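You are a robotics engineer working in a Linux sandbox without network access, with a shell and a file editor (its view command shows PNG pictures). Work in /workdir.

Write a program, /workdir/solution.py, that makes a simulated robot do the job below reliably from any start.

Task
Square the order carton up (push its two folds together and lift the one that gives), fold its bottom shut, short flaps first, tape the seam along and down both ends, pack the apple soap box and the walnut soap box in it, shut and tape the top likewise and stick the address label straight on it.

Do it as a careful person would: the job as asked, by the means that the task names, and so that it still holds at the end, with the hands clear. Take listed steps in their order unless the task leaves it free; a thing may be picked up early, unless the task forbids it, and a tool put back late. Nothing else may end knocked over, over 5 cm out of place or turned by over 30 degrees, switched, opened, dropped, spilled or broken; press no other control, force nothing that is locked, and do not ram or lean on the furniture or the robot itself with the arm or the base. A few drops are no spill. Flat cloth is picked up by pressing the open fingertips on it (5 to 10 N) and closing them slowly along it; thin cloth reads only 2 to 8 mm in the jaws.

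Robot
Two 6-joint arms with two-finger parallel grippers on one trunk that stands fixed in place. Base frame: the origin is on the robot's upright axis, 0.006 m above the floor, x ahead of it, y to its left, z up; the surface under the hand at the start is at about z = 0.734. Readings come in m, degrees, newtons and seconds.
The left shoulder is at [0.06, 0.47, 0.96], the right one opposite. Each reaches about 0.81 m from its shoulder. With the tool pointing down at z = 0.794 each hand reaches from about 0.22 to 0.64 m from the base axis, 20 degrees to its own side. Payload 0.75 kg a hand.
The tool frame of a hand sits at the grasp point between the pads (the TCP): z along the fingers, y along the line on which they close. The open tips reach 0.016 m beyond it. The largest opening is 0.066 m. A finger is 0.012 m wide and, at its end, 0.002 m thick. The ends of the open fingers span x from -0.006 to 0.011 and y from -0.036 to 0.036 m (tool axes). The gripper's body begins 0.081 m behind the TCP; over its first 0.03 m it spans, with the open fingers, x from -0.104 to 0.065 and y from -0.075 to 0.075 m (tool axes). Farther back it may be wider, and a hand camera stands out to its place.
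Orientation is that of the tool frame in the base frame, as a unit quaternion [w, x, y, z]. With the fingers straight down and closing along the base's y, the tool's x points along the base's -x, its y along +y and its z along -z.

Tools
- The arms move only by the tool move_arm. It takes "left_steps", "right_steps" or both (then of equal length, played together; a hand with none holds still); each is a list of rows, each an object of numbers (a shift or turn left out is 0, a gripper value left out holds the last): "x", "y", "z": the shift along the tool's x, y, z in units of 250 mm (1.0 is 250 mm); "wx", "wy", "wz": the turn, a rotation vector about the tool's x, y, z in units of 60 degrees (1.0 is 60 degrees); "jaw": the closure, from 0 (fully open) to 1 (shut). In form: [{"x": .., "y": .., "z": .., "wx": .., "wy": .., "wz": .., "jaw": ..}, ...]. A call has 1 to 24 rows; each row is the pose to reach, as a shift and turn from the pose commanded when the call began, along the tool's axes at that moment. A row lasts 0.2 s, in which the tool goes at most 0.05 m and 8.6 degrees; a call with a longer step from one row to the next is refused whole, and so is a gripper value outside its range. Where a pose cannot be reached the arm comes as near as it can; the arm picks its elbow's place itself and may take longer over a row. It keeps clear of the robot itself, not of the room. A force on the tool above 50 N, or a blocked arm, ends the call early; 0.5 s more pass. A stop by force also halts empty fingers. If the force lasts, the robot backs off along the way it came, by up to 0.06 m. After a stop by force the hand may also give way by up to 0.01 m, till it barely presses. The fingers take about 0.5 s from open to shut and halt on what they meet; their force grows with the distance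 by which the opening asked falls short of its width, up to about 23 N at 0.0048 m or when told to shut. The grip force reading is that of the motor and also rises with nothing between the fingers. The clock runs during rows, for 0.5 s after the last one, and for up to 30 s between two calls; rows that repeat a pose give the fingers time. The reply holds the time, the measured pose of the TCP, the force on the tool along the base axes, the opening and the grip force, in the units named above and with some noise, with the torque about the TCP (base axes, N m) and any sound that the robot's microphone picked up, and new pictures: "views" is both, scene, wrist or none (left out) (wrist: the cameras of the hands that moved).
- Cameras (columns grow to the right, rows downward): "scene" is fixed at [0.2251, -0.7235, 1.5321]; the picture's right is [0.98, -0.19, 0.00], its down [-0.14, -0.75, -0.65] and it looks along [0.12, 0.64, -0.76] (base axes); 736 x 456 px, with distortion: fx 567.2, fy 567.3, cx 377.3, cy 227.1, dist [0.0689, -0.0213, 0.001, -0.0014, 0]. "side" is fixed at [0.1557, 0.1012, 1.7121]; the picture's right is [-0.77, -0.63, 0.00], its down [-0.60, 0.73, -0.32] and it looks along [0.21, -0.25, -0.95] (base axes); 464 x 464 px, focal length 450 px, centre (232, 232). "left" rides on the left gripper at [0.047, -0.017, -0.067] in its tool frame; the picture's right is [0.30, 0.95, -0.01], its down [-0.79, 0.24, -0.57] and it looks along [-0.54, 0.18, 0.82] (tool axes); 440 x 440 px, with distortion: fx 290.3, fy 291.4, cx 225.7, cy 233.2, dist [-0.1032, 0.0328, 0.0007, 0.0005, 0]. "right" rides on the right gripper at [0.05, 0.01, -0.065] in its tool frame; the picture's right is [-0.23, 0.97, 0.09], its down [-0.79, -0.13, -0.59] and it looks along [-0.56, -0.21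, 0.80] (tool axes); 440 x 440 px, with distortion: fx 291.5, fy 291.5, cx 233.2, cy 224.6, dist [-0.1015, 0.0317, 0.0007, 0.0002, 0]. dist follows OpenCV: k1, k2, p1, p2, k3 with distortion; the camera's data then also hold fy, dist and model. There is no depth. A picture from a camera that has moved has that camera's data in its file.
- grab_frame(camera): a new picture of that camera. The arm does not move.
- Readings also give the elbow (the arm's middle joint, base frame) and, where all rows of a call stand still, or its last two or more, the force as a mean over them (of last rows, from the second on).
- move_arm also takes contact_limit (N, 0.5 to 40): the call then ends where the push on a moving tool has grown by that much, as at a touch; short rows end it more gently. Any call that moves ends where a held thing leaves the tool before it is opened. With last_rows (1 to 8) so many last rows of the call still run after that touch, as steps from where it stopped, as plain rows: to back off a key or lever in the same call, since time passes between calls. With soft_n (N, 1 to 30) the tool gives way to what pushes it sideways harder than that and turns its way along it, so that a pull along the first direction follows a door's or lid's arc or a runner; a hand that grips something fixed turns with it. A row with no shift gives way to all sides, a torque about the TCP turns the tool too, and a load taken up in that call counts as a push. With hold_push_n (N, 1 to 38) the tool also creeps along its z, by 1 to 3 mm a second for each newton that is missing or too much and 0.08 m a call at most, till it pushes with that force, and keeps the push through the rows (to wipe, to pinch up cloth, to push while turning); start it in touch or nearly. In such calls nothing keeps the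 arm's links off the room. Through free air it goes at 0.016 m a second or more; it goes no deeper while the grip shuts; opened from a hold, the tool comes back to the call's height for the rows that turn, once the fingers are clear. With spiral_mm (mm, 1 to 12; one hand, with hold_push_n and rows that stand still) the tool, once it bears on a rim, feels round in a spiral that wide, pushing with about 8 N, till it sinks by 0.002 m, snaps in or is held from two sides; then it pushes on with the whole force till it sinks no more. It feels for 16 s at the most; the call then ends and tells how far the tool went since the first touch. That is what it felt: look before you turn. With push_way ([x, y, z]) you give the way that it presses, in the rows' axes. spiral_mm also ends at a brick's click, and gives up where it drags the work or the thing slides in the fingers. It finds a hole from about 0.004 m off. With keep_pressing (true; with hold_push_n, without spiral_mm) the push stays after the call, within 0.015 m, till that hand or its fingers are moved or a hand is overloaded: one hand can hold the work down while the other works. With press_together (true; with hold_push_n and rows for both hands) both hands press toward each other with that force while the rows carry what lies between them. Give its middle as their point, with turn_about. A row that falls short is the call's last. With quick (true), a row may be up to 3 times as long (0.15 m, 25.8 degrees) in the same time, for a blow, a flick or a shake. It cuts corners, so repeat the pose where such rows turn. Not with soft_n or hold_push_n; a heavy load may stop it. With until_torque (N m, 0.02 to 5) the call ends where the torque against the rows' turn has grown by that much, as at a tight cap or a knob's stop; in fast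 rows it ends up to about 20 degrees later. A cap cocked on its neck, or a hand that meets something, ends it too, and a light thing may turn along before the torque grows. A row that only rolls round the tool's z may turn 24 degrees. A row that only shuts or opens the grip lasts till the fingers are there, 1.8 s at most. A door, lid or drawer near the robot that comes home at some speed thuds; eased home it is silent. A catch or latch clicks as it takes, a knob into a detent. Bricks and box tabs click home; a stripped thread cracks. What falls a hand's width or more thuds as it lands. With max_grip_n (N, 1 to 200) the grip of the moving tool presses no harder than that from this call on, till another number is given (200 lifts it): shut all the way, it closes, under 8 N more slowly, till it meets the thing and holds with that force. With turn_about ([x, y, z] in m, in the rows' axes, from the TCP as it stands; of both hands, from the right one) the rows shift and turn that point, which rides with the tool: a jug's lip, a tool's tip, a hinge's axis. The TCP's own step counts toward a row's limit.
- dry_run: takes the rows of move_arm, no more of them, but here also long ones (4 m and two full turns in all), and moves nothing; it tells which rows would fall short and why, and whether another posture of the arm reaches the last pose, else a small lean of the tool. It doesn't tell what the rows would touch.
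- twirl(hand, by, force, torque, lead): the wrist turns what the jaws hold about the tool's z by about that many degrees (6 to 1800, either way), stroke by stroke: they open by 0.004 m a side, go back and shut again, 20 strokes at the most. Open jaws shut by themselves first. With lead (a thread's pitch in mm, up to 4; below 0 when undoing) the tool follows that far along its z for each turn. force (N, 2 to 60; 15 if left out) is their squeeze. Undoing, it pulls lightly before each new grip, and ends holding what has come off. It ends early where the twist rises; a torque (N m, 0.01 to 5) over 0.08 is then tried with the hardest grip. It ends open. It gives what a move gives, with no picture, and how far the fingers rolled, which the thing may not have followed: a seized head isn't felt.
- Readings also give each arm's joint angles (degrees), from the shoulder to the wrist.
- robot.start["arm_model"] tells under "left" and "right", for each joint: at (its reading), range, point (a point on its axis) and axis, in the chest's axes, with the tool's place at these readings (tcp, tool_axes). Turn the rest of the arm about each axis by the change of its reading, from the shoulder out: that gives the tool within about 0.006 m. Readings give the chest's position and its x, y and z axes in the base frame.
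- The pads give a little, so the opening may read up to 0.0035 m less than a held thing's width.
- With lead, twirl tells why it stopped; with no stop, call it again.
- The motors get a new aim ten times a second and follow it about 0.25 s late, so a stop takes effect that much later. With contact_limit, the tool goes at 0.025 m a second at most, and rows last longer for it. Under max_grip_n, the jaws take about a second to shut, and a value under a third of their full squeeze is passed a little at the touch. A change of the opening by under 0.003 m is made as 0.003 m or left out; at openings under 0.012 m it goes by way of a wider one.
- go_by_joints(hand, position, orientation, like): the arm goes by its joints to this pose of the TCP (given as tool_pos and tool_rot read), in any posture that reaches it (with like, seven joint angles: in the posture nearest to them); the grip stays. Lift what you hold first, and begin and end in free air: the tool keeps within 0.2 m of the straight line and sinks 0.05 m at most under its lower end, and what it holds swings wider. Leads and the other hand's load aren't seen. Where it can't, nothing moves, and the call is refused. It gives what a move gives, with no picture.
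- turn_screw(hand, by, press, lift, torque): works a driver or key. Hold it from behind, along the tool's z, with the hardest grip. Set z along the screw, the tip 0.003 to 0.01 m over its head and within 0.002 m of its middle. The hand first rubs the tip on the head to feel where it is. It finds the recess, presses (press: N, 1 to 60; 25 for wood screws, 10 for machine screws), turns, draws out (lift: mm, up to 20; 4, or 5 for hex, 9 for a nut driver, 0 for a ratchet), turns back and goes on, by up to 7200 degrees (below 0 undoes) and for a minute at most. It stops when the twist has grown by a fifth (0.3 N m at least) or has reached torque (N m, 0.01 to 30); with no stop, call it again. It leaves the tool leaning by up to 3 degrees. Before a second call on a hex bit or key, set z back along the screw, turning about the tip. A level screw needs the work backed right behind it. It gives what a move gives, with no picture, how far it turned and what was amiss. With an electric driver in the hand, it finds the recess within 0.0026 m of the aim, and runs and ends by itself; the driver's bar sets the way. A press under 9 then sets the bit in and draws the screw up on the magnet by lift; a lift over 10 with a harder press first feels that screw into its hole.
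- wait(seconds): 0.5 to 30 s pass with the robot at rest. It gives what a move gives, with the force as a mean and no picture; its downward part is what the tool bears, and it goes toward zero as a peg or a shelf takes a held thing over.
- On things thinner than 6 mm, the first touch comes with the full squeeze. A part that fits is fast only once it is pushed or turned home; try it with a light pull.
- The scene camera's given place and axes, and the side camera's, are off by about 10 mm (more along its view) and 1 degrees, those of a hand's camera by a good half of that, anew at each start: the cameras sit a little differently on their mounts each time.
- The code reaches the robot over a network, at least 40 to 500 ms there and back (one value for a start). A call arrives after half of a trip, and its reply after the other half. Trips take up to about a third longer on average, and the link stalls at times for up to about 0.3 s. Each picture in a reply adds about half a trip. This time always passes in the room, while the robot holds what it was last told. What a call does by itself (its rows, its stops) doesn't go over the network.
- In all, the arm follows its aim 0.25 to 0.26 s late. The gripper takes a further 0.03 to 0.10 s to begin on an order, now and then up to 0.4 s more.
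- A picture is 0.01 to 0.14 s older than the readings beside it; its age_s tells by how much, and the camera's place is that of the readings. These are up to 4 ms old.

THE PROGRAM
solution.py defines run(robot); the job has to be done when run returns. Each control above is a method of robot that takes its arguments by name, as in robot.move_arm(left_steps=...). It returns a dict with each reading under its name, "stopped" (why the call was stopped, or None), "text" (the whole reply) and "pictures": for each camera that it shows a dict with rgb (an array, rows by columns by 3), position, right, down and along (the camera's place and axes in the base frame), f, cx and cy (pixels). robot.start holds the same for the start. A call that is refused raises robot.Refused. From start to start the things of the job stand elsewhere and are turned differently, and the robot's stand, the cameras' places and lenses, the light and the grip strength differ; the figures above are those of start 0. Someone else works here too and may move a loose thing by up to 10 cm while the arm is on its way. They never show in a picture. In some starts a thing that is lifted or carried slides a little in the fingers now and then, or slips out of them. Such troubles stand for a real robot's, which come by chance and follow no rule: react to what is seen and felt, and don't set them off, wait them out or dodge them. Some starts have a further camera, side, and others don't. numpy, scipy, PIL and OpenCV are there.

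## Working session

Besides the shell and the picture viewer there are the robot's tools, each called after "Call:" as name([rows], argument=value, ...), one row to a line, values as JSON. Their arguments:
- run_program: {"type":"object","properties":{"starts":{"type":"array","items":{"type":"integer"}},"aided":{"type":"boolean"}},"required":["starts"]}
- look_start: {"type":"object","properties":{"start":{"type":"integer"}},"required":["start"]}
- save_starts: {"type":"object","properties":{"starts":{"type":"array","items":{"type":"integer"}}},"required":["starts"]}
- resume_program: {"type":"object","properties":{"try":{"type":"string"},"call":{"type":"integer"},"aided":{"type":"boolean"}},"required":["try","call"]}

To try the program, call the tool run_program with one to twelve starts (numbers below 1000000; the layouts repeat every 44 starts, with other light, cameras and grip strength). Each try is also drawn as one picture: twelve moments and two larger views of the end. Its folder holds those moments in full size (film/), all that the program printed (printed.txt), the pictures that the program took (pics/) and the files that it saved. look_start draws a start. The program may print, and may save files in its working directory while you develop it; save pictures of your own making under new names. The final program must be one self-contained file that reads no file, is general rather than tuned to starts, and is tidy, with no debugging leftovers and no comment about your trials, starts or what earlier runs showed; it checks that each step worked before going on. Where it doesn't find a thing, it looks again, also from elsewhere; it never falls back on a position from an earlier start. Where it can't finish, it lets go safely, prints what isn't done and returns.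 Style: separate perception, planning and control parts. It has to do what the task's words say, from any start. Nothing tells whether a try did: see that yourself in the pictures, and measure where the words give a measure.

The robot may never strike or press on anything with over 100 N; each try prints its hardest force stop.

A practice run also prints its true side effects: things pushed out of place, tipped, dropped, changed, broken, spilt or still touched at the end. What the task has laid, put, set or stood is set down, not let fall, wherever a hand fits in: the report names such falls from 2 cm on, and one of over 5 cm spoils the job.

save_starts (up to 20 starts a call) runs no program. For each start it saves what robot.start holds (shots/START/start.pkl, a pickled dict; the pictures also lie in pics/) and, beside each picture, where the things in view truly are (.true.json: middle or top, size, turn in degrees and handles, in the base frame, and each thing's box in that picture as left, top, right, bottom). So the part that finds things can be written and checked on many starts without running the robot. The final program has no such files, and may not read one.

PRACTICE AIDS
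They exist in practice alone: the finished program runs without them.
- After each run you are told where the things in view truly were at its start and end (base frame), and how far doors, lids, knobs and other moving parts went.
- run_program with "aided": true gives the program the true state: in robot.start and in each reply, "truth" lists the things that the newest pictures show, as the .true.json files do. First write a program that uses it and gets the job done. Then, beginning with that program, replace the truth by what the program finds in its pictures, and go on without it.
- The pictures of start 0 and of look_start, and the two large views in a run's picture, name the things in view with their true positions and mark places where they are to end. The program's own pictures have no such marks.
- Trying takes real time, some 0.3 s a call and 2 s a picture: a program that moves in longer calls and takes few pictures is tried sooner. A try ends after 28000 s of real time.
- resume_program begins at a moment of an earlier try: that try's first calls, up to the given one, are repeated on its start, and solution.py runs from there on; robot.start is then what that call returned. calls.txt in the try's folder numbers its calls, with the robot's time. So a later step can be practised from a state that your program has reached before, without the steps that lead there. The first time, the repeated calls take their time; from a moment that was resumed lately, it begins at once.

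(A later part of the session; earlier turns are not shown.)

View /workdir/pics/m.png

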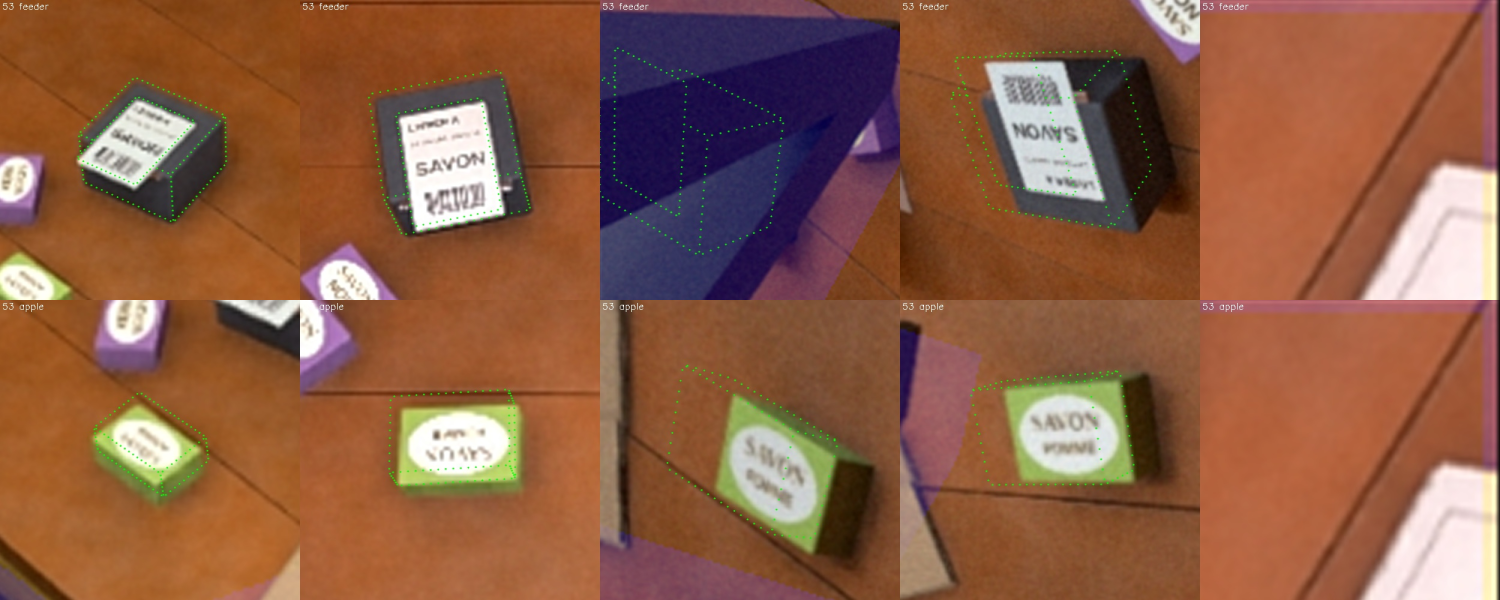

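```bash
cd /workdir && ls -la . src dev runs | head -150
```

```text
.:
total 140
drwxr-xr-x  9 agent agent  4096 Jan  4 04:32 .
drwxr-xr-x 22 root  root   4096 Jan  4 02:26 ..
drwxr-xr-x  2 agent agent  4096 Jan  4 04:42 __pycache__
-rwxr-xr-x  1 agent agent   576 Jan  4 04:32 build.sh
drwxr-xr-x  2 agent agent  4096 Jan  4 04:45 dev
drwxr-xr-x  2 agent agent  4096 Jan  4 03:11 pics
drwxr-xr-x 47 agent agent  4096 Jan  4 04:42 runs
drwxr-xr-x 42 agent agent  4096 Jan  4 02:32 shots
-rw-r--r--  1 agent agent 86683 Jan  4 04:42 solution.py
drwxr-xr-x  2 agent agent  4096 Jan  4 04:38 src
drwxr-xr-x  3 agent agent  4096 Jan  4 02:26 start0

dev:
total 176
drwxr-xr-x 2 agent agent  4096 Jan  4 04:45 .
drwxr-xr-x 9 agent agent  4096 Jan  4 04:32 ..
-rw-r--r-- 1 agent agent  1705 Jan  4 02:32 base0.py
-rw-r--r-- 1 agent agent 13922 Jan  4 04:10 base1.py
-rw-r--r-- 1 agent agent  2823 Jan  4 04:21 cal0.py
-rw-r--r-- 1 agent agent  2112 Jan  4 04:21 cal1.py
-rw-r--r-- 1 agent agent  1694 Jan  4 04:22 cal2.py
-rw-r--r-- 1 agent agent   684 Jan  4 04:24 cal3.pkl
-rw-r--r-- 1 agent agent  3560 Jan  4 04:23 cal3.py
-rw-r--r-- 1 agent agent   935 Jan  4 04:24 cal4.py
-rw-r--r-- 1 agent agent   684 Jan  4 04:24 cal5.pkl
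-rw-r--r-- 1 agent agent   684 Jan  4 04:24 cal7.pkl
-rw-r--r-- 1 agent agent  1186 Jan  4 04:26 col.py
-rwxr-xr-x 1 agent agent   421 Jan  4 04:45 d.sh
-rw-r--r-- 1 agent agent  5573 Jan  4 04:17 exp_core.py
-rw-r--r-- 1 agent agent  1274 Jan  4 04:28 find1.py
-rw-r--r-- 1 agent agent  5410 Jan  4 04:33 harness.py
-rw-r--r-- 1 agent agent  1182 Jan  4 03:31 kfit.py
-rw-r--r-- 1 agent agent  1183 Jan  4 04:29 lag.py
-rw-r--r-- 1 agent agent 13196 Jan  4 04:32 layouts.pkl
-rw-r--r-- 1 agent agent  1602 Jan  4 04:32 layouts.py
-rw-r--r-- 1 agent agent  2666 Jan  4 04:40 lib.py
-rwxr-xr-x 1 agent agent   257 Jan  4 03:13 m.sh
-rw-r--r-- 1 agent agent  1813 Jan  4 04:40 mock.py
-rw-r--r-- 1 agent agent  1219 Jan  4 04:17 mock0.py
-rw-r--r-- 1 agent agent     0 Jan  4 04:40 mock_more.py
-rw-r--r-- 1 agent agent  1858 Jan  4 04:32 mockbot.py
-rw-r--r-- 1 agent agent   719 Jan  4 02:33 mont.py
-rw-r--r-- 1 agent agent  1366 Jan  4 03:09 rect.py
-rw-r--r-- 1 agent agent   507 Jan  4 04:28 sub.py
-rw-r--r-- 1 agent agent   759 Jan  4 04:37 t1.py
-rw-r--r-- 1 agent agent   795 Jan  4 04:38 t2.py
-rw-r--r-- 1 agent agent   903 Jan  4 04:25 th0.py
-rw-r--r-- 1 agent agent  1750 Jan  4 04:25 th1.py
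-rw-r--r-- 1 agent agent  1269 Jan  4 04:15 top.py
-rw-r--r-- 1 agent agent   749 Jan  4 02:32 u.py
-rw-r--r-- 1 agent agent   826 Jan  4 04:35 v.py

runs:
total 188
drwxr-xr-x 47 agent agent 4096 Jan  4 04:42 .
drwxr-xr-x  9 agent agent 4096 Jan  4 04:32 ..
drwxr-xr-x  4 agent agent 4096 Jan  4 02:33 003_start5
drwxr-xr-x  4 agent agent 4096 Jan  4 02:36 004_start3
drwxr-xr-x  4 agent agent 4096 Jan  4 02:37 005_start3
drwxr-xr-x  4 agent agent 4096 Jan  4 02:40 006_start3
drwxr-xr-x  4 agent agent 4096 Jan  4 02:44 007_start3
drwxr-xr-x  4 agent agent 4096 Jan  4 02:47 008_start3
drwxr-xr-x  4 agent agent 4096 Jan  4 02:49 009_start3
drwxr-xr-x  4 agent agent 4096 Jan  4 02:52 010_start3
drwxr-xr-x  4 agent agent 4096 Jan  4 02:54 011_start3
drwxr-xr-x  4 agent agent 4096 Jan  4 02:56 012_start3
drwxr-xr-x  4 agent agent 4096 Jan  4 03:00 013_start3
drwxr-xr-x  4 agent agent 4096 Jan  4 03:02 014_start3
drwxr-xr-x  4 agent agent 4096 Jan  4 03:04 015_start3
drwxr-xr-x  4 agent agent 4096 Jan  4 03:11 016_start5
drwxr-xr-x  4 agent agent 4096 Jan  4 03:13 017_start5
drwxr-xr-x  4 agent agent 4096 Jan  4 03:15 018_start5
drwxr-xr-x  4 agent agent 4096 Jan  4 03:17 019_start5
drwxr-xr-x  4 agent agent 4096 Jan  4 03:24 020_start5
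drwxr-xr-x  4 agent agent 4096 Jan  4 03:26 021_start3
drwxr-xr-x  4 agent agent 4096 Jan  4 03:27 022_start3
drwxr-xr-x  4 agent agent 4096 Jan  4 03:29 023_start3
drwxr-xr-x  4 agent agent 4096 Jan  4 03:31 024_start3
drwxr-xr-x  4 agent agent 4096 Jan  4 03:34 025_start3
drwxr-xr-x  4 agent agent 4096 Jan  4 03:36 026_start3
drwxr-xr-x  4 agent agent 4096 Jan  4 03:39 027_start3
drwxr-xr-x  4 agent agent 4096 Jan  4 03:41 028_start3
drwxr-xr-x  4 agent agent 4096 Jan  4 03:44 029_start3
drwxr-xr-x  4 agent agent 4096 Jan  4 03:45 030_start3
drwxr-xr-x  4 agent agent 4096 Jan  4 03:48 031_start3
drwxr-xr-x  4 agent agent 4096 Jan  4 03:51 032_start3
drwxr-xr-x  4 agent agent 4096 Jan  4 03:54 033_start3
drwxr-xr-x  4 agent agent 4096 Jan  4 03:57 034_start3
drwxr-xr-x  4 agent agent 4096 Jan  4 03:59 035_start3
drwxr-xr-x  4 agent agent 4096 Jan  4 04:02 036_start3
drwxr-xr-x  4 agent agent 4096 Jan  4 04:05 037_start3
drwxr-xr-x  4 agent agent 4096 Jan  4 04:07 038_start3
drwxr-xr-x  4 agent agent 4096 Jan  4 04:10 039_start3
drwxr-xr-x  4 agent agent 4096 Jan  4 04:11 040_start3
drwxr-xr-x  4 agent agent 4096 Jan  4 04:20 041_start3
drwxr-xr-x  4 agent agent 4096 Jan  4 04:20 041_start5
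drwxr-xr-x  4 agent agent 4096 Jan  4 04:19 041_start7
drwxr-xr-x  4 agent agent 4096 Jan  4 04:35 042_start19
drwxr-xr-x  4 agent agent 4096 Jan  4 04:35 042_start3
drwxr-xr-x  4 agent agent 4096 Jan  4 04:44 043_start12
drwxr-xr-x  4 agent agent 4096 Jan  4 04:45 043_start3

src:
total 108
drwxr-xr-x 2 agent agent  4096 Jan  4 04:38 .
drwxr-xr-x 9 agent agent  4096 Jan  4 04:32 ..
-rw-r--r-- 1 agent agent  6123 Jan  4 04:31 10_geometry.py
-rw-r--r-- 1 agent agent  6217 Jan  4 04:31 20_robot.py
-rw-r--r-- 1 agent agent 12281 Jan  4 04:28 30_vision.py
-rw-r--r-- 1 agent agent  7357 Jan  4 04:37 40_things.py
-rw-r--r-- 1 agent agent 10847 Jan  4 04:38 50_perception.py
-rw-r--r-- 1 agent agent 10020 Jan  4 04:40 60_planning.py
-rw-r--r-- 1 agent agent  7839 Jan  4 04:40 65_skills.py
-rw-r--r-- 1 agent agent  8736 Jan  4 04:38 70_control.py
-rw-r--r-- 1 agent agent  8772 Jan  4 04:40 80_job.py
-rw-r--r-- 1 agent agent  2672 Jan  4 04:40 85_steps.py
-rw-r--r-- 1 agent agent   377 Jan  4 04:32 90_run.py
```

```bash
cd /workdir && cat src/00* src/10_geometry.py src/20_robot.py
```

```text
import copy
import re
from itertools import product
from types import SimpleNamespace

import cv2
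import numpy as np
from scipy import ndimage
from scipy.optimize import least_squares
from scipy.sparse.csgraph import shortest_path
from scipy.spatial.transform import Rotation

# ======================================================================================
# Geometry
# ======================================================================================

X, Y, UP = np.eye(3)


class Trouble(Exception):
    """A step could not be planned, or did not come out as it should."""


def unit(v):
    v = np.asarray(v, float)
    return v / np.linalg.norm(v, axis=-1, keepdims=True)


def level(v):
    return unit(np.asarray(v, float) * [1, 1, 0])


def sin(degrees):
    return np.sin(np.radians(degrees))


def cos(degrees):
    return np.cos(np.radians(degrees))


def heading(degrees):
    return np.array([cos(degrees), sin(degrees), 0.0])


def azimuth(v):
    return np.degrees(np.arctan2(v[1], v[0]))


def wrap(degrees, period=360):
    return (degrees + period / 2) % period - period / 2


def spin(axis, angle):
    """Rotation matrices about a coordinate axis (0, 1 or 2); angles in radians."""
    angle = np.asarray(angle, float)
    i, j = (axis + 1) % 3, (axis + 2) % 3
    R = np.zeros(angle.shape + (3, 3))
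    R[..., axis, axis] = 1
    R[..., i, i] = R[..., j, j] = np.cos(angle)
    R[..., j, i] = np.sin(angle)
    R[..., i, j] = -R[..., j, i]
    return R


def pose(p=(0, 0, 0), R=np.eye(3)):
    p, R = np.asarray(p, float), np.asarray(R, float)
    T = np.zeros(np.broadcast_shapes(p.shape[:-1], R.shape[:-2]) + (4, 4))
    T[..., :3, :3], T[..., :3, 3], T[..., 3, 3] = R, p, 1
    return T


def inverse(T):
    return np.linalg.inv(T)


def apply(T, points):
    return np.asarray(points, float) @ T[:3, :3].T + T[:3, 3]


def rotation(axis, degrees):
    return Rotation.from_rotvec(unit(axis) * np.radians(degrees)).as_matrix()


def about(point, axis, degrees):
    """The motion that turns about a line."""
    R = rotation(axis, degrees)
    return pose(point - R @ point, R)


def shifted(T, by):
    return pose(by) @ T


def axes(z, y):
    """The orientation with this z axis whose y axis is nearest to the given one."""
    z = unit(z)
    y = unit(y - z * np.dot(y, z))
    return np.column_stack([np.cross(y, z), y, z])


def twist(T):
    """A pose as shift and rotation vector."""
    turn = Rotation.from_matrix(T[..., :3, :3].reshape(-1, 3, 3)).as_rotvec()
    return np.concatenate([T[..., :3, 3], turn.reshape(T.shape[:-2] + (3,))], -1)


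def untwist(v):
    return pose(v[..., :3], Rotation.from_rotvec(v[..., 3:].reshape(-1, 3)).as_matrix().reshape(v.shape[:-1] + (3, 3)))


def between(A, B, parts):
    """Poses on the straight way from A to B."""
    return A @ untwist(np.multiply.outer(parts, twist(inverse(A) @ B)))


def effort(A, B, step, turn):
    """How many steps of this length (m) and turn (degrees) lead from poses A to poses B."""
    cosine = ((A[..., :3, :3] * B[..., :3, :3]).sum((-1, -2)) - 1) / 2
    return np.maximum(np.linalg.norm((B - A)[..., :3, 3], axis=-1) / step, np.degrees(np.arccos(np.clip(cosine, -1, 1))) / turn)


def steps(A, B, step, turn, least=1):
    """The poses after A, up to B, in even steps no larger than these."""
    count = max(least, int(np.ceil(effort(A, B, step, turn).max() - 1e-6)))
    return [B] if count == 1 else list(between(A, B, np.arange(1, count + 1) / count))


class Boxes:
    """A set of oriented boxes: poses T (..., n, 4, 4) and half sizes (n, 3)."""

    def __init__(self, T=np.zeros((0, 4, 4)), half=np.zeros((0, 3))):
        self.T, self.half = T, half

    @classmethod
    def spanning(cls, *spans):
        """From rows (x0, x1, y0, y1, z0, z1)."""
        spans = np.array(spans, float).reshape(-1, 3, 2)
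        return cls(pose(spans.mean(2)), abs(spans[..., 1] - spans[..., 0]) / 2)

    def at(self, T):
        return Boxes(T[..., None, :, :] @ self.T, self.half)

    def __getitem__(self, which):
        return Boxes(self.T[..., which, :, :], self.half[which])

    def grown(self, by):
        return Boxes(self.T, self.half + by)

    def __add__(self, other):
        lead = np.broadcast_shapes(self.T.shape[:-3], other.T.shape[:-3])
        both = [np.broadcast_to(b.T, lead + b.T.shape[-3:]) for b in (self, other)]
        return Boxes(np.concatenate(both, -3), np.concatenate([self.half, other.half]))

    def corners(self):
        signs = np.array([[x, y, z] for x in (-1, 1) for y in (-1, 1) for z in (-1, 1)])
        return (signs * self.half[:, None]) @ np.swapaxes(self.T[..., :3, :3], -1, -2) + self.T[..., None, :3, 3]

    def clearance(self, other, enough=0.06):
        """The least gap to the other boxes (separating axes; below 0 they overlap), for each leading index."""
        lead = np.broadcast_shapes(self.T.shape[:-3], other.T.shape[:-3])
        least = np.full(int(np.prod(lead)), enough)
        if not len(self.half) or not len(other.half):
            return least.reshape(lead)
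        A, B = (np.broadcast_to(b.T, lead + b.T.shape[-3:]).reshape((-1,) + b.T.shape[-3:]) for b in (self, other))
        offset = (A[:, None, :, :3, 3] - B[:, :, None, :3, 3]) @ B[:, :, :3, :3]
        rough = np.linalg.norm(np.maximum(abs(offset) - other.half[:, None], 0), axis=-1) - np.linalg.norm(self.half, axis=1)
        k, j, i = np.nonzero(rough < enough)
        t, a, b = offset[k, j, i], other.half[j], self.half[i]
        R = np.swapaxes(B[k, j, :3, :3], 1, 2) @ A[k, i, :3, :3]
        S, n1, n2 = abs(R), [1, 2, 0], [2, 0, 1]
        faces_a = abs(t) - a - (S * b[:, None]).sum(2)
        faces_b = abs((t[:, :, None] * R).sum(1)) - b - (S * a[:, :, None]).sum(1)
        edges = (abs(t[:, n2, None] * R[:, n1] - t[:, n1, None] * R[:, n2]) - a[:, n1, None] * S[:, n2] - a[:, n2, None] * S[:, n1]
                 - b[:, None, n1] * S[:, :, n2] - b[:, None, n2] * S[:, :, n1] - 1e-5) / np.sqrt(np.maximum(1 - R * R, 1e-10))
        np.minimum.at(least, k, np.hstack([faces_a, faces_b, edges.reshape(-1, 9)]).max(1))
        return least.reshape(lead)


# ======================================================================================
# The robot's model
# ======================================================================================

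HANDS = ("left", "right")
OTHER = {"left": "right", "right": "left"}
LIMITS = np.radians([[-175, 175], [-104, 70], [2, 178], [-175, 175], [-105, 126], [-175, 175]])
STIFFNESS = np.array([68.0, 220, 200, 30, 50, 6])  # N m / rad
FLEX = 0.0005  # m / N that the hand gives without the readings showing it
UPPER_ARM, FOREARM, HAND_LENGTH = np.array([0.06, 0, 0.3]), 0.3, 0.2
TIP = 0.0145  # how far the fingertips reach beyond the TCP
OPEN = 0.066

LINK_BOXES = (Boxes.spanning((-0.02, 0.02, -0.045, 0.045, 0.08, 0.31), (0, 0.085, -0.055, 0.055, 0.275, 0.325)),
              Boxes.spanning((-0.022, 0.022, -0.05, 0.05, -0.02, 0.07), (-0.022, 0.022, -0.022, 0.022, 0.07, 0.2)),
              Boxes.spanning((-0.038, 0.02, -0.032, 0.032, -0.1, 0.018)),
              Boxes.spanning((-0.038, 0.02, -0.026, 0.026, 0, 0.07)))
HAND_BOXES = Boxes.spanning((-0.037, 0.017, -0.018, 0.018, -0.145, -0.1),  # motor
                            (-0.017, 0.024, -0.075, 0.075, -0.107, -0.081),  # rail
                            (-0.114, -0.062, -0.022, 0.022, -0.145, -0.1),  # block on the back
                            (-0.07, -0.03, -0.015, 0.015, -0.143, -0.12),  # its bracket
                            (0.024, 0.065, -0.028, 0.028, -0.09, -0.055))  # camera
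FINGER_BOXES = Boxes.spanning((-0.03, 0.03, 0.01, 0.036, -0.081, -0.04), (-0.023, 0.023, 0.006, 0.025, -0.04, -0.022),
                              (-0.016, 0.016, 0.003, 0.016, -0.022, -0.004), (-0.009, 0.009, 0, 0.006, -0.004, TIP))
STAND = Boxes.spanning((-0.3, 0.195, -0.58, 0.58, 0.795, 0.835), (-0.3, -0.17, -0.05, 0.05, 0.83, 1.7),
                       (-0.05, 0.125, 0.405, 0.535, 0.83, 0.96), (-0.05, 0.125, -0.535, -0.405, 0.83, 0.96))


def finger_boxes(gap, tips=True):
    finger = FINGER_BOXES[:4 if tips else 2].at(pose(np.multiply.outer(gap, Y / 2)))
    return finger + finger.at(np.diag([-1.0, -1, 1, 1]))


def finger_wedges(gap):
    """The corners of a snug hull round each finger, in the tool's frame."""
    return np.array([[(x * wide + 0.0015, s * (gap / 2 + y), z) for wide, ys, z in
                      ((0.0055, (-0.002, 0.005), TIP + 0.003), (0.036, (0.005, 0.04), -0.055)) for x in (-1, 1) for y in ys]
                     for s in (-1, 1)])


class Arm:
    """Kinematics of one arm in terms of its joint readings, corrected by what calibration has found."""

    def __init__(self, hand):
        self.hand, self.sign = hand, 1 if hand == "right" else -1
        self.shoulder = np.array([0.06, -0.47 * self.sign, 0.96])
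        self.base, self.offsets = pose(self.shoulder), np.zeros(6)

    def links(self, q):
        """Frames of upper arm, forearm, rolled forearm, wrist and tool for joint readings q (..., 6)."""
        q = q + self.offsets
        waist = spin(2, self.sign * q[..., 0])
        upper, fore = waist @ spin(1, q[..., 1]), waist @ spin(1, q[..., 1] + q[..., 2])
        elbow = upper @ UPPER_ARM
        wrist = elbow + FOREARM * fore[..., 2]
        rolled = fore @ spin(2, self.sign * q[..., 3])
        bent = rolled @ spin(1, q[..., 4])
        tool = bent @ spin(2, self.sign * q[..., 5])
        places = np.stack([0 * elbow, elbow, wrist, wrist, wrist + HAND_LENGTH * tool[..., 2]], -2)
        return self.base @ pose(places, np.stack([upper, fore, rolled, bent, tool], -3))

    def forward(self, q):
        return self.links(q)[..., 4, :, :]

    def backward(self, T, flipped=False):
        """Joint readings for tool poses T (..., 4, 4), with the wrist bent one way or the other; NaN out of reach."""
        T = inverse(self.base) @ T
        s, g, R = self.sign, -1 if flipped else 1, T[..., :3, :3]
        d = T[..., :3, 3] - HAND_LENGTH * R[..., 2]
        waist, out, upper = np.arctan2(d[..., 1], d[..., 0]), np.hypot(d[..., 0], d[..., 1]), np.linalg.norm(UPPER_ARM)
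        c = (out ** 2 + d[..., 2] ** 2 - upper ** 2 - FOREARM ** 2) / (2 * upper * FOREARM)
        elbow = np.arccos(np.where(abs(c) <= 1, c, np.nan))
        slope = np.arctan2(out, d[..., 2]) - np.arctan2(FOREARM * np.sin(elbow), upper + FOREARM * c)
        shoulder = slope - np.arctan2(UPPER_ARM[0], UPPER_ARM[2])
        M = np.swapaxes(spin(2, waist) @ spin(1, slope + elbow), -1, -2) @ R
        wrist = (s * np.arctan2(g * M[..., 1, 2], g * M[..., 0, 2]), g * np.arccos(np.clip(M[..., 2, 2], -1, 1)),
                 s * np.arctan2(g * M[..., 2, 1], -g * M[..., 2, 0]))
        return np.stack([s * waist, shoulder, slope + elbow - shoulder, *wrist], -1) - self.offsets

    def give(self, q, force, at=(0, 0, TIP)):
        """How far the soft joints give under a force (base axes) on a point of the tool."""
        F = self.links(q)
        point = F[..., 4, :3, :] @ [*at, 1]
        directions = np.stack([np.broadcast_to(self.sign * UP, point.shape), F[..., 0, :3, 1], F[..., 0, :3, 1],
                               self.sign * F[..., 1, :3, 2], F[..., 2, :3, 1], self.sign * F[..., 4, :3, 2]], -2)
        levers = point[..., None, :] - F[..., :3, 3][..., [0, 0, 1, 2, 2, 2], :]
        return (np.cross(levers, np.asarray(force, float)[..., None, :]) * directions).sum(-1) / STIFFNESS

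    def lag(self, q, sense):
        """How far the joints come to rest from their command, when they last moved in this sense (-1 to 1)."""
        out = (self.links(q)[[1, 2, 4], :3, 3] - self.shoulder) @ heading(self.sign * np.degrees(q[0]))
        shoulder, elbow = out @ [8.4, 9.3, 3.5], out @ [-12.8, 9.3, 3.5]  # moments of the arm's weight
        friction = np.array([0.15, 0.25 + 0.07 * abs(shoulder), 0.2 + 0.08 * abs(elbow), 0.4, 0.3, 0.3])
        return np.radians([0, 0.16 * shoulder, 0.085 * elbow, 0, 0, 0] - sense * friction)

    def boxes(self, q, gap, tips=True, load=Boxes()):
        """The arm as boxes; load is what it carries, in the tool's frame."""
        F = self.links(q)
        boxes = (HAND_BOXES + finger_boxes(gap, tips) + load).at(F[..., 4, :, :])
        for i, link in enumerate(LINK_BOXES):
            boxes = boxes + link.at(F[..., i, :, :])
        return boxescat: 'src/00*': No such file or directory
```

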